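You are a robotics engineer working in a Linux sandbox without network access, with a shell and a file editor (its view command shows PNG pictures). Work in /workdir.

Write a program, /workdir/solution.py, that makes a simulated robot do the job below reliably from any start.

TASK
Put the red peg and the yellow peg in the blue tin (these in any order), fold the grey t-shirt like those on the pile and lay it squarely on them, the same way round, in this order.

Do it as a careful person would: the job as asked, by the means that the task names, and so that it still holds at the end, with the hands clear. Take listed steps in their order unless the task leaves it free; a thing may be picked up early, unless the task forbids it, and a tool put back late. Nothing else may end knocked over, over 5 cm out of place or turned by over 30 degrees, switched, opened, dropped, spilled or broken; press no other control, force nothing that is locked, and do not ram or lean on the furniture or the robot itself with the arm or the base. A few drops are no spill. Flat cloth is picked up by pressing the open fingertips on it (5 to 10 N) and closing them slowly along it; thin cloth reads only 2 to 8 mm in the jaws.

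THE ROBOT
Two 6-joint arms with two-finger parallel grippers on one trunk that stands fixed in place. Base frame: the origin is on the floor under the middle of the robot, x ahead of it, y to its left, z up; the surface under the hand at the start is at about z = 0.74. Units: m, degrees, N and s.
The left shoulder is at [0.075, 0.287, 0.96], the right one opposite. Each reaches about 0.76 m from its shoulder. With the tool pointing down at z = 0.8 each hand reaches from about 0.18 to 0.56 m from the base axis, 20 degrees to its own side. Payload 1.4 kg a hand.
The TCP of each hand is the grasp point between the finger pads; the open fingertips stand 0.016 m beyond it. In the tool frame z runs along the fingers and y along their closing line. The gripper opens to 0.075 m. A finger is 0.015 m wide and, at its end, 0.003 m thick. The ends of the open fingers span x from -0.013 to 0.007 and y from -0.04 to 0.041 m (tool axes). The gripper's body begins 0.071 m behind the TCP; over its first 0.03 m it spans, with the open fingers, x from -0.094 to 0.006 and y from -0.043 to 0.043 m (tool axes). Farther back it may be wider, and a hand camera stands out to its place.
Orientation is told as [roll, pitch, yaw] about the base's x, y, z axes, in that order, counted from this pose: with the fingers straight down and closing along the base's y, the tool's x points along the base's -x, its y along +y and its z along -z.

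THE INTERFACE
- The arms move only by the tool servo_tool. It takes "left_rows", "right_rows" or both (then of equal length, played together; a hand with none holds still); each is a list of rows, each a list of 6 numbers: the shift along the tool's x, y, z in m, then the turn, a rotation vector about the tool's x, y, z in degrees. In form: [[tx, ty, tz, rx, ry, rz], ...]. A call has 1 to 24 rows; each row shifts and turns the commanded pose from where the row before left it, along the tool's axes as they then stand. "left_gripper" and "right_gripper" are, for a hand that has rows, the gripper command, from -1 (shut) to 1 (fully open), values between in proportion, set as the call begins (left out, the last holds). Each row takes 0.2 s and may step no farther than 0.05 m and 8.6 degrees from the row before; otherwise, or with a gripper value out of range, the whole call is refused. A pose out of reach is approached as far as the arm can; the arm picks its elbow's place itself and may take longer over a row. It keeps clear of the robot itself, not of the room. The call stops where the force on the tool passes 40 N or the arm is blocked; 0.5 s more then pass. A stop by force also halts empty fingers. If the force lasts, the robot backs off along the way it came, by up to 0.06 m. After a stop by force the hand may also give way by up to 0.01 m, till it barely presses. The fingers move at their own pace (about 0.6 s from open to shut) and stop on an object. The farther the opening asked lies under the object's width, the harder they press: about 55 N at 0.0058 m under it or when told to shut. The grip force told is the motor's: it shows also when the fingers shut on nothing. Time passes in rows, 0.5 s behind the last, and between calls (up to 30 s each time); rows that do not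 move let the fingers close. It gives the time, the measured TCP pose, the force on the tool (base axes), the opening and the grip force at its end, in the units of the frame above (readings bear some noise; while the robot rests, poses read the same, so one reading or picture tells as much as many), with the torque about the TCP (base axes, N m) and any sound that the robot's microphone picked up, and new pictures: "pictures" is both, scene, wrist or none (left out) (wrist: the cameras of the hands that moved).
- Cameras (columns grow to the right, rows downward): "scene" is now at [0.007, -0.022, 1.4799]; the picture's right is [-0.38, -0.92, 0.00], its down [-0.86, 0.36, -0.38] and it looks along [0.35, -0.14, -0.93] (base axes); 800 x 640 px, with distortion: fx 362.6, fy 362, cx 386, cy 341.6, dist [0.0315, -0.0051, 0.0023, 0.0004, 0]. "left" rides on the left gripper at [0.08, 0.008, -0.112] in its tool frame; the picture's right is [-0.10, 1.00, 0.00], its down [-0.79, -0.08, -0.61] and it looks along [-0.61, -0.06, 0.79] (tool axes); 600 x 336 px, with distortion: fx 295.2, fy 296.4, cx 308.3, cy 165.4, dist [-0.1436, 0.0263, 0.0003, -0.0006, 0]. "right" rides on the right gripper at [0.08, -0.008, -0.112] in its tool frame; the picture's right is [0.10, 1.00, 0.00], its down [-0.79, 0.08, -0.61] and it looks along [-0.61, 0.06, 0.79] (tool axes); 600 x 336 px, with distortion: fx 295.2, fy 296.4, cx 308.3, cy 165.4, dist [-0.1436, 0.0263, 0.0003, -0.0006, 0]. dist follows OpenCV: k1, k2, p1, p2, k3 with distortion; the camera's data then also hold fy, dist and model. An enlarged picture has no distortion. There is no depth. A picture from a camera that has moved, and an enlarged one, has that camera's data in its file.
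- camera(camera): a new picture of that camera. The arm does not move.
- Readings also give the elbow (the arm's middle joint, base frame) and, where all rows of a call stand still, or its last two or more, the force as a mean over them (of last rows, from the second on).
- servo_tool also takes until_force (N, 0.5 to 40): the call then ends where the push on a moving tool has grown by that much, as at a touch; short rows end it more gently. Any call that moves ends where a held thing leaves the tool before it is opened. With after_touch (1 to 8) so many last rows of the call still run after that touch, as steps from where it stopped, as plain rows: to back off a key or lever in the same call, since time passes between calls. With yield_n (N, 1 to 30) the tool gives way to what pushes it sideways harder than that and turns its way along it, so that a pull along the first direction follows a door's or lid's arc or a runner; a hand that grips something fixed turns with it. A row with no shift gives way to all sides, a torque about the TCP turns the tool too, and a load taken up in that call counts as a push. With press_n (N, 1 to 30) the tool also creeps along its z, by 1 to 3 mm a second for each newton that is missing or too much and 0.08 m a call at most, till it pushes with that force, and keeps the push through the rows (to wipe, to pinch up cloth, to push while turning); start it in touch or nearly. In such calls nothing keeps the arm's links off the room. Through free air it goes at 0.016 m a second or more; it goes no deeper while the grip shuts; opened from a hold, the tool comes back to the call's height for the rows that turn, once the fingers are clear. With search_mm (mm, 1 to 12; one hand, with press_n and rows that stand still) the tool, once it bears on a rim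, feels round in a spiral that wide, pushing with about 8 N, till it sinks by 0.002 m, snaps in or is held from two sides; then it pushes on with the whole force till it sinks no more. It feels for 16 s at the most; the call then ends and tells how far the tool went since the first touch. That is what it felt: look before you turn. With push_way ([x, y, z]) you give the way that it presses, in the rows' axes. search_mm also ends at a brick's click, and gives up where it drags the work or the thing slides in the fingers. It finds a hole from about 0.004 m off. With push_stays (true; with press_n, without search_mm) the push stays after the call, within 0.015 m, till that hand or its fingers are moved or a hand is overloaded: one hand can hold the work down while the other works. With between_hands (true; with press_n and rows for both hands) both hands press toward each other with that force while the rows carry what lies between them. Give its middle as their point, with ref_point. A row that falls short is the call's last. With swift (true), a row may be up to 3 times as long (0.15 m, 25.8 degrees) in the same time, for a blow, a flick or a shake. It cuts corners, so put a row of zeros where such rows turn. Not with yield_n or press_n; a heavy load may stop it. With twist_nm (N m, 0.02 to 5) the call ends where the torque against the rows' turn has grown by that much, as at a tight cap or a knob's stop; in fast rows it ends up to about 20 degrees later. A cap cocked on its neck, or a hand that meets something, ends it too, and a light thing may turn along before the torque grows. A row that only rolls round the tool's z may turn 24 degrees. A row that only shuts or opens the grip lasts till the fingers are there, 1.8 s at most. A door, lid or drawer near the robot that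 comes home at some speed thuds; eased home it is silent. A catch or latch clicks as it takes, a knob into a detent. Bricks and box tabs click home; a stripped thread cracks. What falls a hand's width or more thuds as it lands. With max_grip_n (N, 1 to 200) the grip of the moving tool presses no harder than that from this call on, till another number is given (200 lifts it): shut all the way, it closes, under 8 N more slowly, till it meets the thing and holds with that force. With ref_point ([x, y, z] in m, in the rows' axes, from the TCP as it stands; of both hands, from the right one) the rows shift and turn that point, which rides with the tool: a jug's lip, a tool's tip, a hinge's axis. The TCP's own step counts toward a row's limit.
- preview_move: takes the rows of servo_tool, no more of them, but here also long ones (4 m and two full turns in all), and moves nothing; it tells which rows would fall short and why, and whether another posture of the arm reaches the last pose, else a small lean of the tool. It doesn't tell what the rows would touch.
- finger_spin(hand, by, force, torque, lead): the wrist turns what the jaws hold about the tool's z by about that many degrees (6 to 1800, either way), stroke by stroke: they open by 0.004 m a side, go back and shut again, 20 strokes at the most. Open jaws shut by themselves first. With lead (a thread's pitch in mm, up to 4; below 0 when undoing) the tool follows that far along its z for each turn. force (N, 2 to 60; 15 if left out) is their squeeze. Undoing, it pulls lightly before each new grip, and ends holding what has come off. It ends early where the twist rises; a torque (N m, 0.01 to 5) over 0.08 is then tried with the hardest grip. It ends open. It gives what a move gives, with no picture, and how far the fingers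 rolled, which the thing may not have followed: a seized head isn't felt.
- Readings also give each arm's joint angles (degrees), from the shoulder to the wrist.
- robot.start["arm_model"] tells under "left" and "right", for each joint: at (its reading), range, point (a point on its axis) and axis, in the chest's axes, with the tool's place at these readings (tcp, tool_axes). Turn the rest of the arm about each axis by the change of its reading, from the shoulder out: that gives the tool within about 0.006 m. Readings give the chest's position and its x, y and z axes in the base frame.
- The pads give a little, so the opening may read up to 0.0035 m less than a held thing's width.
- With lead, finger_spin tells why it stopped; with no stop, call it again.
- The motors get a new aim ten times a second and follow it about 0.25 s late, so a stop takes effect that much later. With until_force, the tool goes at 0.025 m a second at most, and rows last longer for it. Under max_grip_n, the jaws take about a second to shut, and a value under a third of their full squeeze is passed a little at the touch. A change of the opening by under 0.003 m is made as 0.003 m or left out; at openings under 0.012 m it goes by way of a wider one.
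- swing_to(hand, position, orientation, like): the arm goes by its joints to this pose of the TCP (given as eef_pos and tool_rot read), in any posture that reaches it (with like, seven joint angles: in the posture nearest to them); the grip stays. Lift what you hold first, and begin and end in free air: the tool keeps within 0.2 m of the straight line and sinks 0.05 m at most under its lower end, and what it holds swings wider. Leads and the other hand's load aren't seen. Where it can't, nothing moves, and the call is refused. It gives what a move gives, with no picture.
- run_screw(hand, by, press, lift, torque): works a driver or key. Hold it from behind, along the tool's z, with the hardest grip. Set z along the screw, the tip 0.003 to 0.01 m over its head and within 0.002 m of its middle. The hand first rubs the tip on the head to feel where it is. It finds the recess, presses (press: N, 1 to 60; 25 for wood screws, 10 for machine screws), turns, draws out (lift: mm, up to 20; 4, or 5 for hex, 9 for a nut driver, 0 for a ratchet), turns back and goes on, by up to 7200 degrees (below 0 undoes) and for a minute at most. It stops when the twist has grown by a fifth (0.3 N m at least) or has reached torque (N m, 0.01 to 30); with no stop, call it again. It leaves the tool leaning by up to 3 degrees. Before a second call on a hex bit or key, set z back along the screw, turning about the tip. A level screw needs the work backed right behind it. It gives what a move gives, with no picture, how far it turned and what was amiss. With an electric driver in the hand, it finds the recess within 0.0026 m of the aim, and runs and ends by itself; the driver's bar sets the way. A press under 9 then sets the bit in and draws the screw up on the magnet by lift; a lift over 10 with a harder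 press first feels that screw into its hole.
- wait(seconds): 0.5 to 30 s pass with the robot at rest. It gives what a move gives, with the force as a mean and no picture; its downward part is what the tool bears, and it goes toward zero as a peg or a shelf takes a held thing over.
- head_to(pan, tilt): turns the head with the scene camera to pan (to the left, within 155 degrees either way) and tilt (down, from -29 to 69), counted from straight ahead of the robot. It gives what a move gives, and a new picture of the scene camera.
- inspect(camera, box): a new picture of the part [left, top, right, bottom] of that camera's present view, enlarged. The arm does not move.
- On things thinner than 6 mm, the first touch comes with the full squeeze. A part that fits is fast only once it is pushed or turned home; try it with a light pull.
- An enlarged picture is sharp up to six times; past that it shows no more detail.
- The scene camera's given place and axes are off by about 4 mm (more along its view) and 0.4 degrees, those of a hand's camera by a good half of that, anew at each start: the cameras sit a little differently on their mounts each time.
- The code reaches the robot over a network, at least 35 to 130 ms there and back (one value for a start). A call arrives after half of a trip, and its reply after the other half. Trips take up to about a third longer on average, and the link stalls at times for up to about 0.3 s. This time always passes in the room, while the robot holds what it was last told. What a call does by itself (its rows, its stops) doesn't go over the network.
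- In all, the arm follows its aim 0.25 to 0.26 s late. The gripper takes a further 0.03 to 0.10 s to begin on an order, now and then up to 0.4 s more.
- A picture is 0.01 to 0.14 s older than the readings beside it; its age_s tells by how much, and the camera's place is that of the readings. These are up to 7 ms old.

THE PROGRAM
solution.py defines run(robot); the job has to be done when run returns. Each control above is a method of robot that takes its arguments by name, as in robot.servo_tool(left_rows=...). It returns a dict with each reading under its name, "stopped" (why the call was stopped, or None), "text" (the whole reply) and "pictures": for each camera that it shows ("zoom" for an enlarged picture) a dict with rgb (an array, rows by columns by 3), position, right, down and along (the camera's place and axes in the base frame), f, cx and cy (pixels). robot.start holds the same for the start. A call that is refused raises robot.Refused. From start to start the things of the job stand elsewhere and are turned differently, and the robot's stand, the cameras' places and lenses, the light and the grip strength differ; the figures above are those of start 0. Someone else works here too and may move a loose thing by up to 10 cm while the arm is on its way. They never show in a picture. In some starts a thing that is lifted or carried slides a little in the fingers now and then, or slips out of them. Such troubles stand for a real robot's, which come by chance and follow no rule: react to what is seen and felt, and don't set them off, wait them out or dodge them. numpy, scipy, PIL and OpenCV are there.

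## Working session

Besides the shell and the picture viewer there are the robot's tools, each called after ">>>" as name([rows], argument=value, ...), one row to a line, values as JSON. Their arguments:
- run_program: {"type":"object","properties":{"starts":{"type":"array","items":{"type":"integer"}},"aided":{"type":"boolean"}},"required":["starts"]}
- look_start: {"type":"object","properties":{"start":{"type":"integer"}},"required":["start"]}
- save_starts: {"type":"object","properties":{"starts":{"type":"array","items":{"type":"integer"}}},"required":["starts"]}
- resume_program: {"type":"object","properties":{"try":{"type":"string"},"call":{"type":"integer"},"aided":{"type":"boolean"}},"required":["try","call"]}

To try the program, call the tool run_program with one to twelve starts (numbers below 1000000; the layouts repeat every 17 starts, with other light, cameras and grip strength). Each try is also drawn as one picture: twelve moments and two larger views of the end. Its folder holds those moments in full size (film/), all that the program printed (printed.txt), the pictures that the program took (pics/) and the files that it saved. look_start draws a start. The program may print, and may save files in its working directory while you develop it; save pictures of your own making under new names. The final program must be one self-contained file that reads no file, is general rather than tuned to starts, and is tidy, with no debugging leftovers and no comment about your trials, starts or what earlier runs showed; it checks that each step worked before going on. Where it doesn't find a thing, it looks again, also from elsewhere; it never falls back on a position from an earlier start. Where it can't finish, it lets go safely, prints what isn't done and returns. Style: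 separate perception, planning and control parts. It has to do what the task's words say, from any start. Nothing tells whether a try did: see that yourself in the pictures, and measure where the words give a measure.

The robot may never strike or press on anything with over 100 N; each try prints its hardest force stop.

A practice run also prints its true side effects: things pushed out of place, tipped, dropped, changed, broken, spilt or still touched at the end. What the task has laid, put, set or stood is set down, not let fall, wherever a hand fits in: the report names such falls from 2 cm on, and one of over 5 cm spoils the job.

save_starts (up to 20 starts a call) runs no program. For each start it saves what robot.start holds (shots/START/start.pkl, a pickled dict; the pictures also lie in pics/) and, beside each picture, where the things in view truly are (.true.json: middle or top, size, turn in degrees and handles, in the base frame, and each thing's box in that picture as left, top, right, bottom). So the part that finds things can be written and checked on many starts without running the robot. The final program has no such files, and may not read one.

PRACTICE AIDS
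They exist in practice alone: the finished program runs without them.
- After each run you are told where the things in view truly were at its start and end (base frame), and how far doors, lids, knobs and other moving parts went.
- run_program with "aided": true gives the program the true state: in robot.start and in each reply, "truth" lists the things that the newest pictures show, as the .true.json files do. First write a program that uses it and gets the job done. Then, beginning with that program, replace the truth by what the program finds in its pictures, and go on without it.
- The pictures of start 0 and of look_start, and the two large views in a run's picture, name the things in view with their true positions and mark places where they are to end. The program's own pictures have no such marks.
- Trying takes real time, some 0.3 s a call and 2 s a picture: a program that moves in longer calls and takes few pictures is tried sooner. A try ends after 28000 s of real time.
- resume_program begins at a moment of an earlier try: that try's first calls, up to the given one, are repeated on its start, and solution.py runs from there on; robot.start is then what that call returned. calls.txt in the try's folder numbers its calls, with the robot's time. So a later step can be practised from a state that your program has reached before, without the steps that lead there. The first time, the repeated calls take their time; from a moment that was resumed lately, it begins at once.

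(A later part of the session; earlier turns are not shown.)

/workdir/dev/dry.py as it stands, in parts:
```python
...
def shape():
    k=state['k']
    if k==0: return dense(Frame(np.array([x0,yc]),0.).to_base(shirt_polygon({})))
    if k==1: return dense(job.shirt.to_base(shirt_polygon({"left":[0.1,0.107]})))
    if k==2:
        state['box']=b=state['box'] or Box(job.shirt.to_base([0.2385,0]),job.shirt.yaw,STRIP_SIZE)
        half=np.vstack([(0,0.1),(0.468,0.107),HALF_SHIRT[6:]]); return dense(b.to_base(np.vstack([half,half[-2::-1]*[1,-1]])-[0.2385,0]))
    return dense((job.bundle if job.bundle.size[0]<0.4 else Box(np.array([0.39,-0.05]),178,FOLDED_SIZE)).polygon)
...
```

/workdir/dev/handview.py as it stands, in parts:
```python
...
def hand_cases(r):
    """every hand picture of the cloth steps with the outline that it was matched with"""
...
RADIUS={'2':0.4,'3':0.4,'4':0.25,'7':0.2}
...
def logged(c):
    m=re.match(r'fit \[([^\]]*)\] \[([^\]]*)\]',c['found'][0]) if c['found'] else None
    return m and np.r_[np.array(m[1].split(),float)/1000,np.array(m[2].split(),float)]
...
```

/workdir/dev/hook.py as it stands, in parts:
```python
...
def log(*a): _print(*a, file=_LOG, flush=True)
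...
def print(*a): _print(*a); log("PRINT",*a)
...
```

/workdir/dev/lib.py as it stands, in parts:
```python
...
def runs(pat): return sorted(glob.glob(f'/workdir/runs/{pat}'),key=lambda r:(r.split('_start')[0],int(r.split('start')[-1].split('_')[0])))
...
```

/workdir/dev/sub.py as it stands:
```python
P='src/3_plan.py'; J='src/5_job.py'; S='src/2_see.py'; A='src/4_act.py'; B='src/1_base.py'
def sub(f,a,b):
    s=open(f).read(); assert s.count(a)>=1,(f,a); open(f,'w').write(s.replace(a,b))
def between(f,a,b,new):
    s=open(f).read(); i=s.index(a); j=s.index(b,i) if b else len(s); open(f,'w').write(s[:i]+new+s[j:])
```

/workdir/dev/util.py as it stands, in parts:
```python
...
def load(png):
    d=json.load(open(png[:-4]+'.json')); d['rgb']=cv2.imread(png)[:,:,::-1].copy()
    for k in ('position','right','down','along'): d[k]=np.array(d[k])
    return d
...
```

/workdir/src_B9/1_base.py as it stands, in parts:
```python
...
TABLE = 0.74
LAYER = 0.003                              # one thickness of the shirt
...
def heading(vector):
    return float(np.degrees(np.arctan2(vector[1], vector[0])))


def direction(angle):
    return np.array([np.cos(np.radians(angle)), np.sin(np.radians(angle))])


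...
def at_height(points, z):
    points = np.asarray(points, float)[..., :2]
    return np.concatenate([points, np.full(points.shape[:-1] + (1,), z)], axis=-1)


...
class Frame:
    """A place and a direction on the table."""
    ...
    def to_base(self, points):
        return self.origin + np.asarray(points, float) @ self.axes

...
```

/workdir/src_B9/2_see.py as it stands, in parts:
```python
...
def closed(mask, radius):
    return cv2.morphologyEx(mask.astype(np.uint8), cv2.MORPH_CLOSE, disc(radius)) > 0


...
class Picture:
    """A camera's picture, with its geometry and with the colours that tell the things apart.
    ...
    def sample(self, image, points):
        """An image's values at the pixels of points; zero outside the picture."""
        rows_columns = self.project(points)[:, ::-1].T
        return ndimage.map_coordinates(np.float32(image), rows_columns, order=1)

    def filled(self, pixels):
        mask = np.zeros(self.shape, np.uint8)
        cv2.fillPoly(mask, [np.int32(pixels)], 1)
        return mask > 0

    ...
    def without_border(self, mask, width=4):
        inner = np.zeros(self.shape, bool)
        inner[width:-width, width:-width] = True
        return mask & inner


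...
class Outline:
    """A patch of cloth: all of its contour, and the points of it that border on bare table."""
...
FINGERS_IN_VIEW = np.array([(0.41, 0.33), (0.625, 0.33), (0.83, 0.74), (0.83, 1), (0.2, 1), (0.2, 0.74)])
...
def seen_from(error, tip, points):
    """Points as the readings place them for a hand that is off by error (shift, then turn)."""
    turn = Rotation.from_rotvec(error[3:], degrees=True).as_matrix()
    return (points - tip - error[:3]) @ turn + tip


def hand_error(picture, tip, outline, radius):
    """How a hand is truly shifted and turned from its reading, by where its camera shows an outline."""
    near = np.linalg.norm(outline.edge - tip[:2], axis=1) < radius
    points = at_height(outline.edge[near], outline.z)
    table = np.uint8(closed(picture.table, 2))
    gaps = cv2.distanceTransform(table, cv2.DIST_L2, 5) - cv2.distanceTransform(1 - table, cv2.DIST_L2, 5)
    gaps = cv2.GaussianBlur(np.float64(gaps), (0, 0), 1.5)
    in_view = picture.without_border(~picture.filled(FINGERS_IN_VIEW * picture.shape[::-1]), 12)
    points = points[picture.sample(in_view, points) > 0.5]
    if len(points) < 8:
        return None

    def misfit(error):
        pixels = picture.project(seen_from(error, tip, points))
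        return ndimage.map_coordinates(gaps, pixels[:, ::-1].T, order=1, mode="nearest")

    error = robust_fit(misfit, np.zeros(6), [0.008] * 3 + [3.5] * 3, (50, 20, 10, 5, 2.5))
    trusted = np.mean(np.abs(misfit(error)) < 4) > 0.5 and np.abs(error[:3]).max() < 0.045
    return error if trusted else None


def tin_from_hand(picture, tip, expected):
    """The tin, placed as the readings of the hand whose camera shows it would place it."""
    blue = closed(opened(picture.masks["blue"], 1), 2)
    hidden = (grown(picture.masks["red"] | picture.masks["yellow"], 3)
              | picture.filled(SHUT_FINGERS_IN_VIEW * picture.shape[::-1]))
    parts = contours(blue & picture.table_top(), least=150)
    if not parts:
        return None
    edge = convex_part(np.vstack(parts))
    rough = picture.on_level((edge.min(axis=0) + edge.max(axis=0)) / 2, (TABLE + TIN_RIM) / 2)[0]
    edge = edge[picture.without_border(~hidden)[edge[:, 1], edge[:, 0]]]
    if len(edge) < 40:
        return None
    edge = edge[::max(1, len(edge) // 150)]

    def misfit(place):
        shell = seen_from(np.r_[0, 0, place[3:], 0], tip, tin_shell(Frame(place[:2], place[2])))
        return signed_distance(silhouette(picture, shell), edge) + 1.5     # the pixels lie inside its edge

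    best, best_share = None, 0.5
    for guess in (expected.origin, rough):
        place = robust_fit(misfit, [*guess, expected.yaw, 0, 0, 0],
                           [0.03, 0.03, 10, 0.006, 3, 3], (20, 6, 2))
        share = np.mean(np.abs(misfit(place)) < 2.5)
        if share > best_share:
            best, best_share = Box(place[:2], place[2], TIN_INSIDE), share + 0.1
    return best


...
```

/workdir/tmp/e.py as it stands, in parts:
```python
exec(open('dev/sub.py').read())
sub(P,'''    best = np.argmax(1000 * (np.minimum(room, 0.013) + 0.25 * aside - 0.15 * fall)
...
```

View /workdir/tmp/a.png

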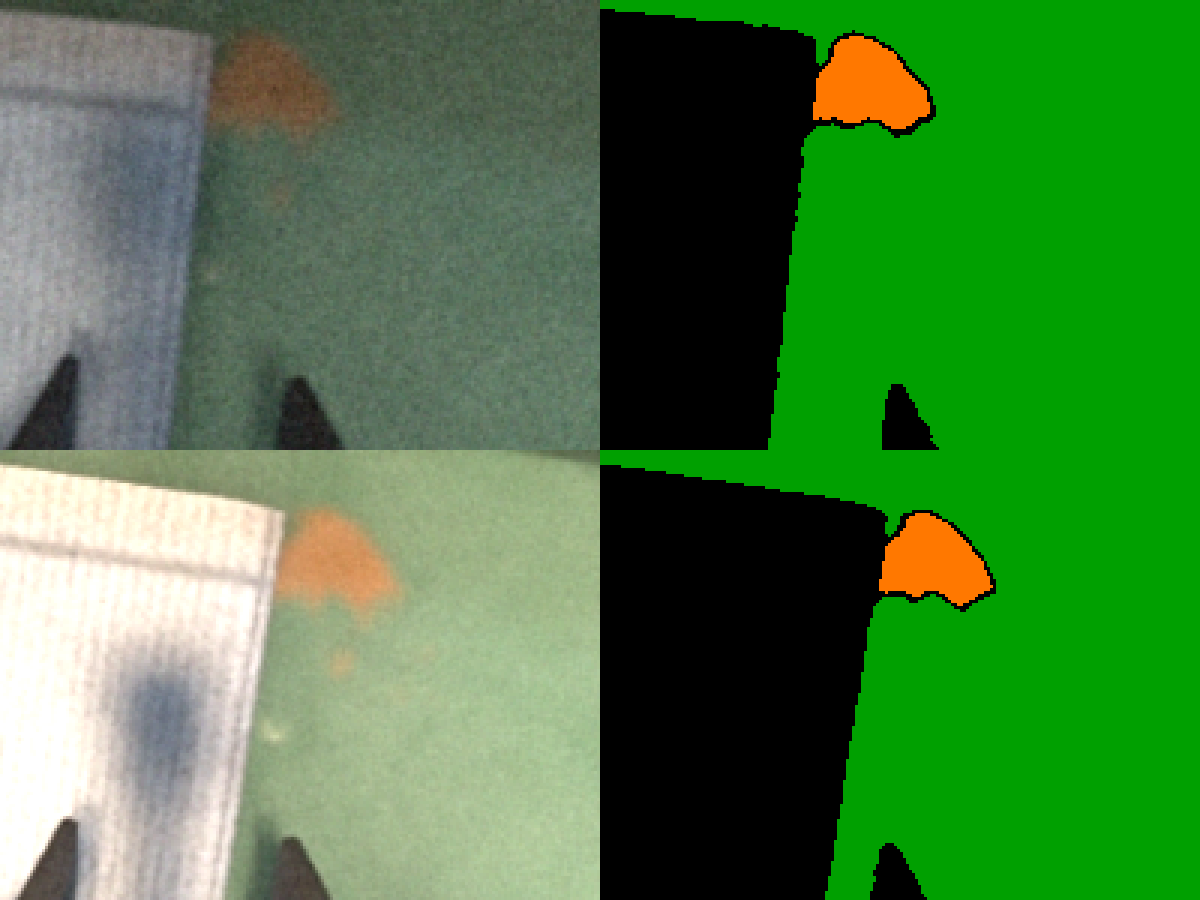

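```bash
cd /workdir; python - <<'E'
exec(open('dev/sub.py').read())
sub(S,'''def hand_error(picture, tip, outline, radius):''','''def bare_table(picture):
    """Where a hand's camera shows the table, with its flecks and stains."""
    return closed(picture.table | picture.masks["orange"], 2)


def in_view(picture):
    """Where a hand's camera is not hindered by its open fingers."""
    return picture.without_border(~picture.filled(FINGERS_IN_VIEW * picture.shape[::-1]), 12)


def hand_error(picture, tip, outline, radius):''')
sub(S,"table = np.uint8(closed(picture.table, 2))","table = np.uint8(bare_table(picture))")
sub(S,'''    in_view = picture.without_border(~picture.filled(FINGERS_IN_VIEW * picture.shape[::-1]), 12)
    points = points[picture.sample(in_view, points) > 0.5]
''','''    points = points[picture.sample(in_view(picture), points) > 0.5]
''')
sub(S,'''def tin_from_hand(picture, tip, expected):''','''def depth_on_cloth(picture, tip, error, spot, inward):
    """How far inside the cloth's edge a spot lies, by the camera of a hand that is off by error."""
    table, steps, depths = bare_table(picture), np.arange(-0.03, 0.06, 0.001), []
    for aside in (-0.005, 0, 0.005):
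        line = Frame(spot[:2], heading(inward)).to_base(np.c_[steps, np.full(len(steps), aside)])
        bare = picture.sample(table, seen_from(error, tip, at_height(line, TABLE + LAYER))) > 0.5
        if bare.any() and not bare[-1]:
            depths.append(-steps[bare][-1])
    return float(np.median(depths)) if depths else None


def tin_from_hand(picture, tip, expected):''')
E
cat > dev/depths.py <<'E'
exec(open('/workdir/dev/handview.py').read().split("if __name__")[0])
import pickle
from multiprocessing import Pool
def firsts(r):
    step=None; out=[]; prev=''; cur=None
    for l in open(r+'/log.txt'):
        if l.startswith('=='): step=l.split()[1]
        if step not in ('2','3','4','7'): continue
        m=re.search(r'pic:(left|right)',l)
        if m: cur=dict(down=None,w=[]); out.append(cur)
        ms=re.findall(r' ([lr])(\d+) \[([^\]]*)\] \[([^\]]*)\] F\[[^\]]*\] w([\d.]+) g(\d+)',l)
        if len(ms)==1 and cur is not None:
            h,k,p,a,w,g=ms[0]
            if ' P' in l and not cur['w'] and float(w)>31: cur['down']=(np.array(p.split(),float),np.array(a.split(),float))
            if prev.rstrip().endswith(' P') and ' P' not in l and k=='1' and float(w)<11: cur['w'].append(float(w))
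            prev=l
    return out
def work(r):
    try: C=hand_cases(r); F=firsts(r)
    except Exception as e: print(r,e); return []
    if len(C)!=len(F): print(r,len(C),len(F)); return []
    for c,f in zip(C,F):
        c.update(f); p=Picture(load(c['file'])); ol=Outline(c['contour'],c['edge'],c['z'])
        c['err']=hand_error(p,c['tip'],ol,RADIUS[c['step']]); c['old']=logged(c); c['depth']=None
        if c['down'] is not None and c['err'] is not None:
            spot=c['down'][0]+c['err'][:3]; way=direction(c['down'][1][0]+c['err'][5]+90); way=way*np.sign(way@(ol.middle-spot[:2]))
            c['spot'],c['way']=spot,way
            c['depth']=depth_on_cloth(p,c['tip'],c['err'],spot,way)
            c['roll']=(c['down'][1][2]+c['err'][3:5]@direction(c['down'][1][0]))*np.sign(direction(c['down'][1][0]+90)@way)
    return C
if __name__=='__main__':
    R=[r for p in sys.argv[1:] for r in runs(p)]
    with Pool(4) as P: C=sum(P.map(work,R),[])
    pickle.dump(C,open('/workdir/tmp/depths.pkl','wb')); print(len(C))
E
nproc; time python dev/depths.py '043_start*' '044_start*' '045_start*' '046_start*' '050_start*' '055_start*'
```

```text
2
560
real	0m18.004s
user	0m33.716s
sys	0m1.251s
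```

```bash
cd /workdir; cat > tmp/d.py <<'E'
exec(open('/workdir/dev/lib.py').read())
import pickle
C=pickle.load(open('/workdir/tmp/depths.pkl','rb'))
for c in C:
    if c['err'] is None or (c['old'] is not None and (np.abs(c['err'][:3]-c['old'][:3]).max()>0.004)): print('diff',c['name'],c['step'],c['hand'],c['old'],c['err'])
for k in ('2r','2l','3l','3r','4l','4r','7r'):
    S=[c for c in C if c['step']+c['hand'][0]==k and c['w']]
    D=[c for c in S if c['depth'] is not None]
    print(k,len(S),len(D),np.percentile([1000*c['depth'] for c in D],[0,5,25,50,75,95,100]))
    print('   bad:',[(c['name'],None if c['depth'] is None else round(1000*c['depth']),round(c['roll'],1),c['w'][0]) for c in S if c['w'][0]<1.4])
    print('   roll',np.percentile([c['roll'] for c in S],[0,5,25,50,75,95,100]))
E
python tmp/d.py
```

```text
diff 043:0 4 left [-0.007 -0.005 -0.     3.8   -3.6   -1.7  ] [-0.017  0.003 -0.022 -0.783  6.383 -4.153]
diff 043:0 4 right [-0.004 -0.007 -0.     0.1    1.4    0.4  ] [ 0.04  -0.038  0.006 -9.276 -9.5   -4.042]
diff 043:0 7 right [-0.004 -0.004  0.     0.1    0.8   -1.1  ] None
diff 043:0 7 right None None
diff 043:2 2 right [ 0.    -0.002 -0.    -0.7    0.     0.7  ] [ 0.001 -0.017 -0.003 -1.898 -0.091  0.278]
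diff 043:2 3 left [ 0.002  0.011 -0.02   2.9    0.2   -0.8  ] [ 0.013  0.016 -0.015  4.957  1.468 -2.861]
diff 043:2 4 left [ 0.005  0.003 -0.006  3.2   -0.2    1.9  ] [-0.018  0.001 -0.024 -1.32  11.328 -0.805]
diff 043:2 4 right [-0.01   0.001 -0.009 -3.1   -0.1    1.2  ] None
diff 043:2 7 right [-0.005  0.002 -0.002  0.6    0.4   -0.9  ] None
diff 043:2 7 right None None
diff 043:4 4 left [-0.007 -0.003 -0.002  3.3    0.3   -0.8  ] [-0.017  0.001 -0.023 -2.087  8.321 -2.217]
diff 043:4 4 right [-0.007 -0.002 -0.009 -1.1    0.2    1.5  ] [ 0.041 -0.038  0.002 -8.977 -8.174 -3.755]
diff 043:4 7 right [-0.003 -0.005  0.    -0.9    0.2    0.7  ] None
diff 043:4 7 right None None
diff 043:5 4 left [-0.002  0.006 -0.011  3.4    0.6   -1.1  ] [-0.021  0.007 -0.032 -0.399  9.25  -3.173]
diff 043:5 4 right [-0.011  0.    -0.007 -1.9    0.9    0.8  ] [-0.026  0.008 -0.035 11.129 12.732 -5.49 ]
diff 043:5 7 right [-0.003  0.005 -0.005  0.3    0.6    0.5  ] None
diff 043:5 7 right None None
diff 043:7 2 right [ 0.007 -0.001 -0.    -0.9   -1.2    0.   ] [ 0.007 -0.009 -0.003 -1.167 -1.178  0.085]
diff 043:7 3 right [-0.001  0.007 -0.    -2.7    1.    -0.4  ] [-0.005  0.013 -0.006 -2.531  0.891 -2.639]
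diff 043:7 4 left [-0.007 -0.003 -0.005  0.1   -1.8    0.5  ] [-0.009  0.003 -0.021 -1.59   8.925  1.318]
diff 043:7 4 right [ 0.001  0.001 -0.001 -2.3   -0.7    2.5  ] None
diff 043:7 7 right [-0.008  0.001 -0.003  0.     0.3    0.3  ] None
diff 043:7 7 right None None
diff 043:8 3 right [-0.003  0.005  0.    -3.3    1.2    0.5  ] [-0.007  0.011 -0.004 -3.085 -1.116  0.141]
diff 043:8 4 left [-0.004  0.002 -0.012  4.5   -0.3    0.5  ] [-0.013  0.009 -0.028  2.769 12.015  3.305]
diff 043:8 4 right [-0.005  0.005  0.001 -3.6   -0.7    1.5  ] [-0.019  0.001 -0.032  7.335 13.933 -6.388]
diff 043:8 7 right [-0.003  0.001 -0.001 -0.2    0.4    0.2  ] None
diff 043:8 7 right None None
diff 043:12 2 left [-0.001 -0.006 -0.003 -0.    -0.1   -1.9  ] [-0.007 -0.007  0.001  1.11  -1.829 -1.469]
diff 043:12 3 right [-0.003  0.001 -0.001 -0.2    0.7    1.   ] [-0.015  0.007  0.003 -0.001 -2.503  4.014]
diff 043:12 3 right [-0.003  0.004 -0.001 -0.4    0.2    1.   ] [-0.007  0.008  0.002 -1.412 -2.866  2.837]
diff 043:12 4 left [-0.008 -0.005 -0.001  5.    -3.2   -1.7  ] [-0.021 -0.    -0.027 -0.903  8.545  0.89 ]
diff 043:12 4 right [-0.001  0.002  0.001 -2.4   -1.     0.   ] [  0.019  -0.018  -0.001  -0.054  -4.912 -11.025]
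diff 043:12 7 right [-0. -0.  0.  0.  0.  0.] None
diff 043:12 7 right [-0.007  0.002 -0.001 -0.1    0.     0.2  ] None
diff 043:12 7 right None None
diff 043:17 4 left [-0.005 -0.003  0.002  2.9   -3.6   -1.6  ] [-0.017  0.    -0.019 -1.264  8.112 -1.369]
diff 043:17 4 right [-0.002  0.    -0.002 -0.     0.2    0.4  ] [ 0.034 -0.03   0.007 -5.109 -9.273 -8.617]
diff 043:17 7 right [-0.001  0.001 -0.002  0.7   -0.4    0.   ] None
diff 043:17 7 right None None
diff 043:22 2 right [ 0.007 -0.005 -0.002 -0.1   -1.1    0.5  ] [ 0.006 -0.015 -0.004 -2.028 -1.429  0.888]
diff 043:22 4 left [-0.002  0.004 -0.009  5.     0.8   -1.1  ] [-0.024  0.013 -0.029 -0.706  8.587 -6.27 ]
diff 043:22 4 right [-0.004 -0.002 -0.002 -2.    -0.1   -0.3  ] [-0.025  0.007 -0.031 10.331 13.649 -5.202]
diff 043:22 7 right [-0.001  0.003  0.    -0.1   -0.     1.2  ] None
diff 043:22 7 right None None
diff 043:24 2 right [ 0.011 -0.013  0.001 -0.1   -2.2    0.7  ] [  0.018  -0.001   0.015 -12.017   0.535   3.854]
diff 043:24 4 left [ 0.    -0.003  0.     1.5   -1.3    0.4  ] [-0.014  0.    -0.021 -2.923  5.931 -3.559]
diff 043:24 4 right [-0.008 -0.003 -0.003 -2.     0.1    0.7  ] [ 0.036 -0.038  0.005 -5.632 -9.028  1.044]
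diff 043:24 7 right [ 0.  0. -0.  0. -0.  0.] None
diff 043:24 7 right None None
diff 043:39 4 left [-0.006  0.004 -0.015  3.5    0.7   -2.7  ] [-0.023  0.007 -0.033  0.477  9.249 -5.804]
diff 043:39 4 right [-0. -0. -0. -0.  0. -0.] [  0.035  -0.033   0.007  -4.169 -10.152  -2.505]
diff 043:39 7 right [-0.003  0.    -0.002  0.     0.7   -0.1  ] None
diff 043:39 7 right None None
diff 044:0 3 right [-0.008 -0.003 -0.002  0.1   -0.8   -2.8  ] [-0.014 -0.004  0.003 -0.081  0.87  -4.377]
diff 044:0 4 left [-0.004 -0.005  0.     4.2   -2.7   -2.1  ] [-0.017  0.002 -0.017  2.725  7.541 -3.964]
diff 044:0 4 right [-0.003 -0.006 -0.004  0.3    0.9    0.2  ] [ 0.023 -0.024  0.004  0.216 -8.597 -4.677]
diff 044:0 7 right [-0.006 -0.006  0.    -0.6    0.4   -0.4  ] None
diff 044:0 7 right None None
diff 044:2 2 right [ 0.008 -0.017 -0.001 -0.8   -1.3    0.8  ] [ 0.01  -0.016  0.004 -3.219 -0.264  1.185]
diff 044:2 3 left [ 0.011  0.001  0.     0.3    2.1   -1.3  ] [ 0.013  0.015 -0.006 -0.606  2.151 -1.338]
diff 044:2 4 left [ 0.003  0.004 -0.005  2.2   -1.     0.2  ] [-0.017 -0.001 -0.023  1.5    8.428 -1.209]
diff 044:2 4 right [-0.013 -0.003 -0.009 -1.8    0.3    1.1  ] None
diff 044:2 7 right [-0.007  0.001 -0.004 -0.8    0.4    2.   ] None
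diff 044:2 7 right None None
diff 044:4 4 left [-0.006 -0.002 -0.001  4.     0.3   -1.   ] [-0.016  0.003 -0.019  1.973 10.513 -2.048]
diff 044:4 4 right [-0.007 -0.001 -0.006 -1.5   -0.4    0.1  ] [ 0.035 -0.033 -0.004 -8.148 -4.51   0.347]
diff 044:4 7 right [-0.005 -0.007  0.002 -1.    -0.3    0.2  ] None
diff 044:4 7 right None None
diff 044:5 3 left [ 0.005  0.003  0.002  2.2    0.4   -1.6  ] [ 0.009  0.018 -0.005  2.606  3.011 -1.471]
diff 044:5 4 left [-0.002  0.005 -0.012  2.9    0.5   -0.2  ] [-0.021  0.004 -0.025  3.066 14.153 -1.712]
diff 044:5 4 right [-0.006 -0.002 -0.006 -2.    -0.     0.   ] [ 0.033 -0.033 -0.001 -7.245 -5.471 -5.976]
diff 044:5 7 right [-0.004  0.004 -0.004  0.9    0.9   -0.   ] None
diff 044:5 7 right None None
diff 044:7 2 right [ 0.008 -0.003  0.001  1.3   -1.    -0.5  ] [ 0.007 -0.009 -0.003 -1.315 -1.238  0.093]
diff 044:7 4 left [-0.005 -0.001 -0.002  1.7    0.5   -0.5  ] [ -0.024   0.005  -0.025  -4.273   2.859 -12.6  ]
diff 044:7 4 right [ 0.003  0.001 -0.001 -2.7   -0.9    0.6  ] None
diff 044:7 7 right [-0.006  0.002 -0.001 -0.6    0.8    0.7  ] None
diff 044:7 7 right None None
diff 044:8 3 left [ 0.002  0.005  0.001  2.3   -1.5    0.3  ] [ 0.006  0.021 -0.005  1.325 -1.577  0.008]
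diff 044:8 3 right [ 0.001  0.002 -0.    -3.1    1.7    0.5  ] [-0.006  0.009 -0.002 -2.786  2.423 -0.894]
diff 044:8 4 left [-0.002  0.001 -0.012  5.8    0.9    2.5  ] [-0.018  0.008 -0.027  3.651  8.019 -3.622]
diff 044:8 4 right [-0.013  0.006 -0.001 -3.3   -0.3    1.9  ] [-0.022  0.001 -0.032  4.38  12.616 -5.356]
diff 044:8 7 right [-0.011  0.002 -0.003 -0.3    0.2    1.8  ] [  0.015   0.02    0.014  14.178 -13.793 -12.123]
diff 044:8 7 right None None
diff 044:12 3 right [-0.001  0.001 -0.001 -0.7   -0.1    1.8  ] [-0.015  0.01   0.002 -1.889 -3.058  1.907]
diff 044:12 4 left [-0.008 -0.005 -0.001  5.5   -1.7   -2.3  ] None
diff 044:12 4 right [-0.015  0.003 -0.001 -1.5   -0.9    2.2  ] [  0.022   0.003   0.02    2.031 -10.592   9.495]
diff 044:12 7 right [-0.009  0.002 -0.007  0.2    0.7    2.2  ] None
diff 044:12 7 right None None
diff 044:17 3 right [-0.     0.001 -0.002  0.1   -0.1   -1.5  ] [-0.007  0.005 -0.002 -0.282 -0.312 -3.556]
diff 044:17 4 left [-0.003 -0.005  0.     2.9   -3.2   -0.7  ] [-0.015  0.002 -0.013  0.655  7.475 -3.095]
diff 044:17 4 right [-0.    -0.001 -0.002 -0.4    0.7    0.5  ] None
diff 044:17 7 right [-0.001  0.003 -0.     0.6    0.3   -0.6  ] [ -0.011  -0.006  -0.012 -10.111  -0.983   8.43 ]
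diff 044:17 7 right None None
diff 044:22 2 right [ 0.006 -0.005 -0.001 -0.5   -1.3    0.6  ] [ 0.006 -0.015 -0.003 -2.308 -1.32   0.939]
diff 044:22 3 left [ 0.006  0.006 -0.001  1.3    0.2   -1.8  ] [ 0.007  0.015 -0.003  0.682  0.819 -1.749]
diff 044:22 4 left [-0.002  0.004 -0.01   5.2    1.8   -0.9  ] [-0.022  0.001 -0.034 -1.438  6.826 -5.995]
diff 044:22 4 right [-0.005 -0.004 -0.007 -0.7    0.3    1.4  ] None
diff 044:22 7 right [-0.001  0.    -0.001 -0.     0.2    0.   ] None
diff 044:22 7 right None None
diff 044:24 4 left [-0.002 -0.006  0.001  1.5   -0.3   -0.5  ] [-0.01   0.005 -0.01   5.291  5.54  -1.388]
diff 044:24 4 right [-0.013  0.004 -0.005 -2.9    0.2    1.   ] None
diff 044:24 7 right [ 0.003  0.002  0.    -0.2   -0.4    0.4  ] None
diff 044:24 7 right None None
diff 044:36 3 left [ 0.01  -0.001  0.     0.2    1.3   -0.4  ] [ 0.014  0.018 -0.008 -0.249  2.762 -0.155]
diff 044:36 3 right [-0.002  0.005 -0.    -3.3    3.4    1.5  ] [-0.001  0.01  -0.009 -3.586  2.07   0.108]
diff 044:36 4 left [-0.003  0.002 -0.007  2.5   -0.3   -0.7  ] None
diff 044:36 4 right [-0.004 -0.004 -0.006 -4.1    0.1   -0.1  ] None
diff 044:36 7 right [-0.006  0.    -0.003 -0.3    0.3    1.7  ] None
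diff 044:36 7 right None None
diff 044:39 3 left [-0.006  0.     0.001  2.     1.2   -1.6  ] [-0.003  0.025 -0.008  1.434  2.958 -1.597]
diff 044:39 3 right [-0.002  0.002 -0.    -1.5    2.2    1.   ] [-0.009  0.008 -0.    -1.752  1.751 -0.299]
diff 044:39 4 left [-0.007  0.002 -0.019  3.1    1.2   -0.   ] None
diff 044:39 4 right [-0.001 -0.004 -0.003 -1.7    0.4   -1.   ] [ 0.025 -0.032  0.    -3.846 -5.737 -3.278]
diff 044:39 7 right [-0.009  0.009 -0.005  1.6   -0.1   -1.1  ] None
diff 044:39 7 right None None
diff 045:0 4 left [-0.006 -0.005  0.     4.3   -2.7   -1.3  ] [-0.017  0.003 -0.018  0.487  4.41  -5.658]
diff 045:0 4 right [-0.001 -0.01  -0.004  1.5    0.1    0.4  ] [  0.025  -0.033   0.     -3.583  -6.621 -13.405]
diff 045:0 7 right [-0.005 -0.004 -0.001  0.1   -0.3   -1.   ] None
diff 045:0 7 right None None
diff 045:2 2 right [0. 0. 0. 0. 0. 0.] [ 0.01  -0.014 -0.001 -1.546 -1.309  2.182]
diff 045:2 2 left [ 0.007  0.003  0.001 -0.    -0.1    0.7  ] [ 0.011  0.001 -0.003 -2.171  1.576 -2.046]
diff 045:2 3 left [ 0.007  0.002 -0.    -0.2   -0.4   -1.8  ] [ 0.01   0.018 -0.003 -1.809 -0.291 -2.284]
diff 045:2 3 right [ 0.    -0.004 -0.    -2.4    2.7   -1.7  ] [ 0.006 -0.003 -0.006 -2.189  6.729  0.322]
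diff 045:2 4 left [ 0.003  0.006 -0.004  3.6   -0.2   -0.7  ] [-0.021 -0.008 -0.023  0.783  5.895 -4.456]
diff 045:2 4 right [-0.012 -0.005 -0.013 -0.6    0.3    2.   ] [ -0.019   0.005  -0.04   11.73   14.448 -10.168]
diff 045:4 4 left [-0.009 -0.003 -0.003  3.1    0.2   -0.9  ] [-0.022  0.004 -0.02  -2.487  5.569 -9.564]
diff 045:4 4 right [-0.011  0.    -0.002 -1.9   -2.1    1.2  ] None
diff 045:4 4 left [-0. -0.  0.  0.  0.  0.] [-0.01   0.012 -0.022  6.387  5.32  -0.766]
diff 045:4 4 right [-0.002 -0.001 -0.003 -3.1   -0.8    3.8  ] [-0.006  0.004 -0.036 17.975  6.76  -1.89 ]
diff 045:5 3 left [ 0.004  0.003  0.     2.     0.5   -1.7  ] [ 0.007  0.021 -0.005  1.555  2.428 -1.547]
diff 045:5 4 left [-0.001  0.005 -0.013  3.     1.2   -2.5  ] [-0.02   0.003 -0.027  1.293  8.999 -4.922]
diff 045:5 4 right [-0.015 -0.    -0.009 -0.6    0.6    3.4  ] None
diff 045:5 7 right [-0.006 -0.    -0.003 -0.4    0.9    0.6  ] None
diff 045:5 7 right None None
diff 045:7 2 right [ 0.008 -0.004 -0.002  0.1   -0.4   -0.3  ] [ 0.007 -0.009 -0.003 -1.216 -1.27   0.029]
diff 045:7 4 left [-0.005 -0.    -0.002  1.5    1.1   -0.2  ] [-0.016 -0.004 -0.014  1.388  4.71  -2.426]
diff 045:7 4 right [-0.001  0.003 -0.001 -3.5   -0.3    0.5  ] [  0.032  -0.022   0.018   1.851 -10.345  -8.519]
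diff 045:7 7 right [-0.004  0.    -0.002 -0.     0.3    0.2  ] None
diff 045:7 7 right None None
diff 045:8 3 left [ 0.002  0.002  0.002  2.3   -1.5    0.4  ] [ 0.007  0.021 -0.002  0.875 -1.137  0.025]
diff 045:8 3 right [-0.001  0.003 -0.002 -2.8    2.3    0.8  ] [-0.008  0.01  -0.001 -3.212  1.843 -0.75 ]
diff 045:8 4 left [-0.002  0.003 -0.011  5.2    0.2    1.1  ] [-0.029 -0.014 -0.029  3.175  6.088 -6.413]
diff 045:8 4 right [-0.016  0.006  0.001 -3.6   -0.6    1.3  ] [-0.023  0.002 -0.033  5.913 12.292 -4.964]
diff 045:8 7 right [-0.003  0.001 -0.001  0.     0.3    0.   ] [ -0.001   0.028   0.009  21.248 -15.535 -14.311]
diff 045:8 7 right None None
diff 045:12 2 left [-0.002 -0.006 -0.003  0.1   -0.1   -1.6  ] [-0.006 -0.007  0.     1.014 -1.354 -1.34 ]
diff 045:12 3 right [-0.001 -0.001 -0.001 -0.8    0.3    0.2  ] [-0.015  0.009  0.002 -1.751 -2.777  1.859]
diff 045:12 4 left [-0.009 -0.006 -0.001  6.9   -1.7   -1.2  ] [-0.018  0.004 -0.024  2.713  7.283  0.107]
diff 045:12 4 right [-0.001  0.004 -0.    -2.1   -1.5    1.3  ] [  0.02   -0.007   0.016   3.397 -12.179   4.707]
diff 045:12 7 right [-0.006 -0.001 -0.001 -0.2    0.4   -0.   ] None
diff 045:12 7 right None None
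diff 045:17 4 left [-0.005 -0.005  0.001  2.9   -3.2   -0.2  ] [-0.017  0.    -0.014  0.787  6.5   -4.169]
diff 045:17 4 right [-0.004 -0.001 -0.003 -0.1    1.1    1.   ] None
diff 045:17 7 right [-0.001  0.001 -0.001  0.4    0.2   -0.   ] [-0.017 -0.008 -0.023 -9.109  8.112  2.001]
diff 045:17 7 right None None
diff 045:22 2 right [ 0.007 -0.01  -0.002  0.1   -1.1    0.4  ] [ 0.007 -0.014 -0.004 -2.022 -1.417  0.896]
diff 045:22 3 left [ 0.007  0.004  0.     0.9    1.6   -1.6  ] [ 0.009  0.015 -0.005  0.673  2.28  -1.634]
diff 045:22 4 left [-0.003  0.003 -0.01   4.2    1.1   -0.7  ] [-0.021  0.007 -0.026  1.462  8.764 -6.143]
diff 045:22 4 right [ 0.002 -0.005 -0.005 -1.5    0.1    0.6  ] None
diff 045:22 7 right [-0.001  0.003 -0.002  0.3    0.3    1.5  ] None
diff 045:22 7 right None None
diff 045:24 2 right [ 0.011  0.002  0.     0.5   -1.     0.4  ] [ 0.009 -0.011 -0.004 -1.713 -2.165  0.942]
diff 045:24 4 left [-0.002 -0.006  0.001  1.7    0.1    0.   ] [ -0.015  -0.     -0.018  -3.101   2.811 -11.57 ]
diff 045:24 4 right [ 0.001 -0.004 -0.002 -2.6   -0.2    0.9  ] [-0.024  0.    -0.032  7.487 10.11  -4.101]
diff 045:24 7 right [-0.004  0.003 -0.003 -0.3    0.7    0.4  ] None
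diff 045:24 7 right None None
diff 045:36 2 right [ 0.006 -0.014 -0.001 -1.2   -0.8    1.6  ] [ 0.009 -0.012  0.007 -4.411  0.446  2.348]
diff 045:36 3 left [ 0.008  0.001  0.001 -0.3    0.5   -1.1  ] [ 0.012  0.016 -0.011 -0.018  0.99  -0.731]
diff 045:36 3 right [-0.     0.006 -0.002 -3.7    3.6   -1.3  ] [ 0.002  0.008 -0.007 -3.012  5.046 -0.329]
diff 045:36 4 left [-0.001  0.006 -0.008  2.9    0.5    0.2  ] [-0.026 -0.01  -0.02   2.416  9.3   -1.99 ]
diff 045:36 4 right [-0.008  0.001 -0.004 -4.8    1.     1.7  ] [ 0.036 -0.033  0.015  2.63  -9.121 -5.147]
diff 045:36 7 right [-0.003 -0.    -0.    -0.    -0.     0.   ] None
diff 045:36 7 right None None
diff 045:39 3 left [-0.005  0.004 -0.     1.5   -0.    -1.4  ] [-0.001  0.022 -0.007  1.414  1.698 -1.339]
diff 045:39 3 right [-0.004  0.    -0.001 -1.7    2.5    0.9  ] [-0.012  0.007 -0.001 -1.642  2.675 -1.156]
diff 045:39 4 left [-0.009  0.005 -0.016  3.5    1.5   -0.4  ] None
diff 045:39 4 right [-0.002  0.     0.    -1.2   -0.6    0.4  ] [ 0.02  -0.012  0.011  5.532 -9.358  0.463]
diff 045:39 7 right [-0.009  0.009 -0.006  1.8    0.8    0.2  ] None
diff 045:39 7 right None None
diff 046:0 7 right None None
diff 046:0 7 right None None
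diff 046:0 7 right None None
diff 046:0 7 right None None
diff 046:0 7 right None None
diff 046:2 7 right None None
diff 046:2 7 right None None
diff 046:2 7 right None None
diff 046:2 7 right None None
diff 046:7 4 right [-0.025  0.006 -0.004 -2.9    0.5    4.4  ] [-0.022  0.011 -0.01  -1.848 -0.159  2.629]
diff 046:8 4 left [-0.002 -0.001 -0.009  9.     3.1    1.4  ] [ 0.002  0.004 -0.009  8.236  3.412 -1.112]
diff 050:2 7 right [ 0.     0.019 -0.007  3.    -0.3   -0.2  ] None
diff 055:6 2 right [ 0.014  0.002  0.012 -9.3    1.3   -0.5  ] None
diff 055:9 2 right [ 0.019 -0.008  0.015 -7.6    1.1    2.8  ] None
diff 055:9 2 right [ 0.019 -0.005  0.018 -9.5    1.6    3.6  ] [ 0.016  0.017  0.013 -5.349  0.636  2.852]
diff 055:9 2 right [ 0.019 -0.009  0.016 -7.3    1.4    2.9  ] None
diff 055:9 2 right [ 0.019 -0.006  0.017 -8.9    1.5    3.4  ] None
diff 055:9 2 right [ 0.019 -0.006  0.018 -9.3    1.7    3.5  ] None
diff 055:9 2 right [ 0.019 -0.009  0.015 -7.2    1.3    2.8  ] None
diff 055:14 2 right [ 0.016 -0.005  0.014 -7.3    0.8    4.9  ] None
diff 055:14 2 right [ 0.017 -0.005  0.016 -8.4    1.     5.   ] [ 0.017  0.003  0.014 -5.944  0.487  4.153]
diff 055:14 2 right [  0.017  -0.004   0.017 -10.3     1.2     5.3  ] [ 0.017  0.005  0.016 -8.094  0.774  4.596]
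2r 74 74 [-8.   -2.    9.    9.5  11.   17.35 26.  ]
   bad: [('055:14', -8, np.float64(-4.9), 0.0)]
   roll [-4.906  0.296  1.42   2.357  3.027  4.073 13.017]
2l 74 74 [-30.   -4.4  11.   12.5  13.   15.   16. ]
   bad: [('043:12', 14, np.float64(0.4), 1.2), ('055:6', 12, np.float64(1.0), 1.0), ('055:6', -24, np.float64(1.4), 0.0), ('055:6', -30, np.float64(1.2), 0.0), ('055:6', -20, np.float64(1.3), 0.0), ('055:6', -30, np.float64(1.2), 0.0)]
   roll [0.379 0.849 1.307 1.781 2.329 4.573 5.396]
3l 72 66 [-0.   5.   8.   9.  19.5 28.  30. ]
   bad: [('043:8', 9, np.float64(4.9), 1.1), ('043:12', 20, np.float64(4.2), 0.0)]
   roll [-3.022 -2.492  0.389  1.432  2.177  4.421  5.746]
3r 72 72 [ 3.    6.   10.   11.   13.   18.45 21.  ]
   bad: [('043:12', 7, np.float64(1.2), 0.0), ('044:12', 17, np.float64(-0.7), 0.6), ('045:12', 21, np.float64(-0.4), 1.1), ('046:12', 11, np.float64(2.5), 1.1), ('050:12', 8, np.float64(1.5), 1.3)]
   roll [-2.635 -1.287 -0.043  1.566  2.063  2.443  4.704]
4l 71 67 [-26.  -12.1  -1.    8.   18.   25.   28. ]
   bad: [('043:0', -6, np.float64(10.2), 0.0), ('043:17', -6, np.float64(12.1), 0.0), ('044:4', -1, np.float64(12.0), 0.0), ('044:17', 1, np.float64(9.8), 0.0), ('045:0', -1, np.float64(6.7), 0.0), ('045:17', 3, np.float64(8.8), 0.0), ('046:0', 13, np.float64(5.6), 0.0), ('046:4', 13, np.float64(3.6), 0.0), ('046:17', 7, np.float64(3.9), 0.0), ('046:22', 11, np.float64(4.9), 0.6), ('050:0', 18, np.float64(5.3), 0.0), ('050:4', 18, np.float64(3.5), 0.0)]Traceback (most recent call last):
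  File "/workdir/tmp/d.py", line 11, in <module>
    print('   roll',np.percentile([c['roll'] for c in S],[0,5,25,50,75,95,100]))
                                   ~^^^^^^^^
KeyError: 'roll'
```

```bash
cd /workdir; python dev/depths.py '050_start*' '055_start*'; cat > tmp/d.py <<'E'
exec(open('/workdir/dev/lib.py').read())
import pickle
C=pickle.load(open('/workdir/tmp/depths.pkl','rb'))
for k in ('2r','2l','3l','3r','4l','4r','7r'):
    A=[c for c in C if c['step']+c['hand'][0]==k and c['found'] and c['found'][0].startswith('fit')]
    print(k,'share',sorted(float(c['found'][0].split()[-1]) for c in A)[:12])
    S=[c for c in A if c['w'] and 'roll' in c]
    print('   depth',sorted(-99 if c['depth'] is None else round(1000*c['depth']) for c in S))
    print('   bad:',[(c['name'],None if c['depth'] is None else round(1000*c['depth']),float(round(c['roll'],1)),c['w'][0]) for c in S if c['w'][0]<1.4])
    print('   roll',np.round(np.percentile([c['roll'] for c in S],[0,25,50,75,100]),1))
E
python tmp/d.py
```

```text
176
2r share [0.3, 0.33, 0.35, 0.37, 0.37, 0.43, 0.43, 0.46, 0.49, 0.55, 0.7, 0.74]
   depth [-8, -6, -5, -2, -2, 8, 8, 8, 8, 9, 9, 9, 9, 9, 9, 9, 9, 10, 11, 11, 11, 11, 11, 12, 12, 13, 15]
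   bad: [('055:14', -8, -4.9, 0.0)]
   roll [-4.9  0.9  1.4  1.8  2.4]
2l share [0.74, 0.76, 0.77, 0.78, 0.85, 0.9, 0.92, 0.93, 0.94, 0.95, 0.96, 0.97]
   depth [-30, -30, -24, -20, 10, 12, 12, 12, 12, 12, 13, 13, 13, 13, 13, 13, 13, 13, 14, 14, 14, 15, 15, 15, 15, 16, 16]
   bad: [('055:6', 12, 1.0, 1.0), ('055:6', -24, 1.4, 0.0), ('055:6', -30, 1.2, 0.0), ('055:6', -20, 1.3, 0.0), ('055:6', -30, 1.2, 0.0)]
   roll [1.  1.4 1.7 2.1 2.9]
3l share [0.91, 0.92, 0.93, 0.94, 0.96, 0.96, 0.96, 0.97, 0.98, 0.98, 0.99, 0.99]
   depth [-99, -99, 5, 5, 6, 7, 7, 7, 7, 8, 8, 8, 8, 8, 8, 8, 9, 9, 9, 9, 10, 10, 10]
   bad: []
   roll [-2.8  0.9  1.4  1.7  3. ]
3r share [0.76, 0.78, 0.79, 0.8, 0.82, 0.82, 0.83, 0.83, 0.86, 0.88, 0.89, 0.89]
   depth [6, 7, 8, 9, 9, 9, 10, 10, 10, 10, 11, 11, 12, 12, 12, 12, 12, 12, 12, 13, 13, 13, 14]
   bad: [('050:12', 8, 1.5, 1.3)]
   roll [1.2 1.6 1.8 2.2 2.4]
4l share [0.81, 0.85, 0.87, 0.88, 0.88, 0.89, 0.89, 0.89, 0.89, 0.9, 0.9, 0.9]
   depth [14, 15, 16, 17, 18, 18, 19, 19, 19, 22, 22, 22, 22, 23, 23, 24, 24, 25, 25, 26, 27, 28]
   bad: [('050:0', 18, 5.3, 0.0), ('050:4', 18, 3.5, 0.0)]
   roll [2.2 3.5 3.9 5.2 5.9]
4r share [0.73, 0.81, 0.89, 0.91, 0.91, 0.92, 0.92, 0.92, 0.92, 0.93, 0.94, 0.95]
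   depth [12, 13, 13, 14, 14, 16, 17, 17, 20, 20, 20, 21, 21, 22, 22, 23, 23, 23, 23, 23, 24, 25]
   bad: [('050:17', 13, 3.9, 0.0), ('050:36', 13, 3.5, 1.1), ('055:25', 21, 3.6, 0.0)]
   roll [2.8 3.5 3.8 4.1 6.3]
7r share [0.0, 0.89, 0.93, 0.96, 0.97, 1.0, 1.0, 1.0, 1.0, 1.0, 1.0, 1.0]
   depth [10, 10, 10, 11, 11, 12, 12, 12, 12, 13, 13, 13, 13, 13, 14, 14, 14, 14, 14, 15, 15, 16]
   bad: []
   roll [8.1 8.5 8.7 9.1 9.8]
```

```bash
cd /workdir; grep -n "find_overhang" runs/055_start*/log.txt | awk -F: '{print $1,$NF}' | sed 's/runs.055_//;s/.log.txt//' | awk '{a[$1]=a[$1]" "substr($2,1,6)} END{for(k in a)print k,a[k]}'; awk '/== 1/,/== 2/' runs/055_start1/log.txt | cut -c1-250 | sed -n 14,50p; grep -B14 -A12 "near the other arm" runs/055_start3/log.txt | cut -c1-260 | head -60
```

```text
start15  0.3235 0.0124
start25  0.2902 0.0134
start16  0.3317 0.0214
start1  0.3298 0.0061
start3  0.3339 0.0164
start10  0.3261 0.0213
start11  0.3066 0.0120
start13  0.3164 0.0061
start41  0.3191 0.0108
start14  0.3256 0.0312 0.0313 0.0315 0.0313 0.0313 0.0311
 38   49.1 servo l2 [0.485 0.1   0.745] [-67.  22.   0.] F[0. 0. 1.] w40.3 g0 P 
 39   50.0 servo l1 [0.486 0.1   0.746] [-67.  22.   0.] F[ 2. -1. -0.] w40.3 g0 
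      d l[ 0.  0. -3.]
 40   51.0 servo l1 [0.486 0.1   0.746] [-67.  22.   0.] F[ 1.  1. -0.] w16.3 g50 
 41   52.8 servo l12 [0.504 0.132 0.815] [-54.  22.  -1.] F[-1.  0. -0.] w0.0 g35 stopped in row 6 (left hand): the held thing left the tool; the commanded pose is now the measured one
      d l[ -42. -109.   -0.]
PRINT While trying to put the yellow peg in the tin: the left hand did not get where it was sent.
 42   53.8 servo l1 [0.504 0.132 0.815] [-54.  22.  -1.] F[-1.  0.  0.] w39.9 g0 
 43   55.3 servo l4 [0.508 0.13  0.88 ] [-54.  23.  -0.] F[ 0. -1. -1.] w39.9 g0 
      d l[ 4. -2. -3.]
 44   59.6 servo l18 [0.25  0.421 0.992] [19. 10.  0.] F[1. 0. 2.] w39.9 g0 
      d l[0. 1. 7.]
 45    0.0 inspe pic:zoom 
 46    0.0 inspe pic:zoom 
 47    0.0 inspe pic:zoom 
 48    0.0 inspe pic:zoom 
 49   64.5 servo l18 [0.493 0.108 0.793] [54. 21.  1.] F[0. 0. 0.] w39.9 g0 
      d l[-1.  4.  0.]
 50   65.6 wait 
 51    0.0 camer pic:left 
 52   66.9 servo l3 [0.499 0.1   0.769] [50. 22. -0.] F[0. 0. 2.] w39.9 g0 
      d l[1. 1. 0.]
 53   68.3 servo l4 [0.498 0.1   0.747] [48. 22.  0.] F[-1. -0.  1.] w39.9 g0 P 
      d l[-0.  0. -5.]
 54   69.3 servo l2 [0.498 0.1   0.745] [48. 22.  0.] F[-0.  1.  1.] w39.9 g0 P 
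 55   70.1 servo l1 [0.498 0.1   0.746] [48. 22.  0.] F[-0.  0.  0.] w39.9 g0 
      d l[ 0. -0. -4.]
 56   71.1 servo l1 [0.498 0.099 0.746] [48. 22.  0.] F[ 2. -1.  0.] w14.8 g50 
 57   74.3 servo l12 [0.547 0.243 0.818] [-12.  21.   1.] F[ 1. -0.  1.] w14.8 g50 
      d l[1. 2. 3.]
 58   75.4 wait 
 59    0.0 camer pic:left 
   > peg_in_hand: -0.009838919535416733
   > tin_from_hand: Box([0.6169 0.2129],-16.8,[0.104 0.094])
 60   77.8 servo l7 [0.629 0.192 0.803] [-19.  27.   1.] F[-4.  1.  0.] w14.8 g50 
      d l[ 5. -1.  2.]
 61   78.9 wait 
      d l[-0. -6.  1.] r[ 3.  1. -1.]
154  245.4 servo l1 [0.305 0.031 0.758] [-90.  31.  18.] F[ 1. -1.  0.] w1.6 g51 r1 [ 0.315 -0.092  0.754] [ 93.  28. -20.] F[1. 1. 0.] w1.8 g52 
      d l[ 2. -3. -0.] r[5. 2. 0.]
155    0.0 inspe pic:zoom 
      T ('grey t-shirt', [[0.259, -0.066, 0.757], [0.261, 0.014, 0.758], [0.41, -0.038, 0.773], [0.394, -0.046, 0.745]], [0.309, -0.022, 0.755], 0.787, [[0.497, 0.079, 0.747], [0.254, 0.076, 0.752], [0.253, -0.124, 0.742], [0.487, -0.126, 0.752]], [0.392, -0.0
   > find_far_fold: [0.2488 0.2524]
156  246.8 servo l4 [0.273 0.034 0.757] [-91.  30.  18.] F[-0.  0.  2.] w1.6 g52 r4 [ 0.274 -0.092  0.755] [ 94.  28. -20.] F[ 1. -0.  3.] w1.8 g52 
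      d l[2. 3. 0.] r[-1.  0.  1.]
157  247.6 servo l1 [0.272 0.031 0.757] [-90.  31.  18.] F[0. 2. 2.] w1.6 g52 r1 [ 0.275 -0.091  0.753] [ 93.  29. -20.] F[ 1. -1.  3.] w1.8 g52 
      d l[ 0. -0. -0.] r[ 0.  1. -0.]
158    0.0 inspe pic:zoom 
      T ('grey t-shirt', [[0.241, -0.065, 0.758], [0.239, 0.015, 0.756], [0.376, -0.04, 0.774], [0.365, -0.048, 0.745]], [0.275, -0.02, 0.756], 0.785, [[0.237, 0.079, 0.745], [0.233, -0.123, 0.742], [0.463, -0.129, 0.757], [0.474, 0.075, 0.762]], [0.365, -0.02
   > find_far_fold: [0.2293 0.2201]
159  248.9 servo l1 [0.273 0.03  0.757] [-90.  31.  18.] F[1. 1. 1.] w23.7 g0 r1 [ 0.275 -0.091  0.753] [ 93.  29. -20.] F[ 1. -0.  1.] w23.9 g0 
160  250.5 servo l6 [0.258 0.022 0.793] [-90.  29.  15.] F[ 0. -0.  2.] w23.7 g0 r6 [ 0.262 -0.082  0.792] [ 93.  26. -17.] F[0. 0. 2.] w23.9 g0 stopped in row 6 (left hand): the arm was blocked (arm near the other arm); the commanded pose is now the measured 
      d l[ 25.  -8. -27.] r[ 27.   9. -24.]
PRINT While trying to fold its shoulders over: a move was stopped (stopped in row 6 (left hand): the arm was blocked (arm near the other arm); the commanded pose is now the measured one).
161  251.5 servo l1 [0.262 0.017 0.796] [-90.  30.  16.] F[-0. -0.  1.] w39.5 g0 
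162  252.8 servo l4 [0.265 0.011 0.864] [-91.  32.  17.] F[ 1. -0. -2.] w39.5 g0 
      d l[ 3. -6.  0.]
163  253.8 servo r1 [ 0.267 -0.077  0.795] [ 94.  28. -18.] F[0. 0. 1.] w39.8 g0 
164  255.2 servo r4 [ 0.272 -0.074  0.864] [ 94.  29. -20.] F[ 0. -0.  0.] w39.8 g0 
      d r[5. 3. 1.]
165  260.6 servo l24 [0.26  0.414 0.982] [15. 11.  2.] F[-0.  1. -2.] w39.5 g0 r24 [ 0.093 -0.57   0.969] [-79.  12.  -3.] F[ 0.  2. -1.] w39.8 g0 
166  261.5 servo l2 [0.246 0.424 0.987] [20. 10.  1.] F[-1. -1. -2.] w39.5 g0 r2 [ 0.066 -0.571  0.973] [-87.  11.  -2.] F[-0.  3. -1.] w39.8 g0 
      d l[-4.  4.  2.] r[-4. -1.  8.]
167    0.0 inspe pic:zoom 
      T ('grey t-shirt', [[0.239, -0.064, 0.755], [0.238, 0.014, 0.756], [0.379, -0.038, 0.772], [0.365, -0.048, 0.745]], [0.267, -0.018, 0.748], 0.784, [[0.235, 0.079, 0.746], [0.231, -0.122, 0.742], [0.464, -0.13, 0.756], [0.477, 0.075, 0.759]], [0.367, -0.0
   > find_shirt: Outline(area 0.0544)
```

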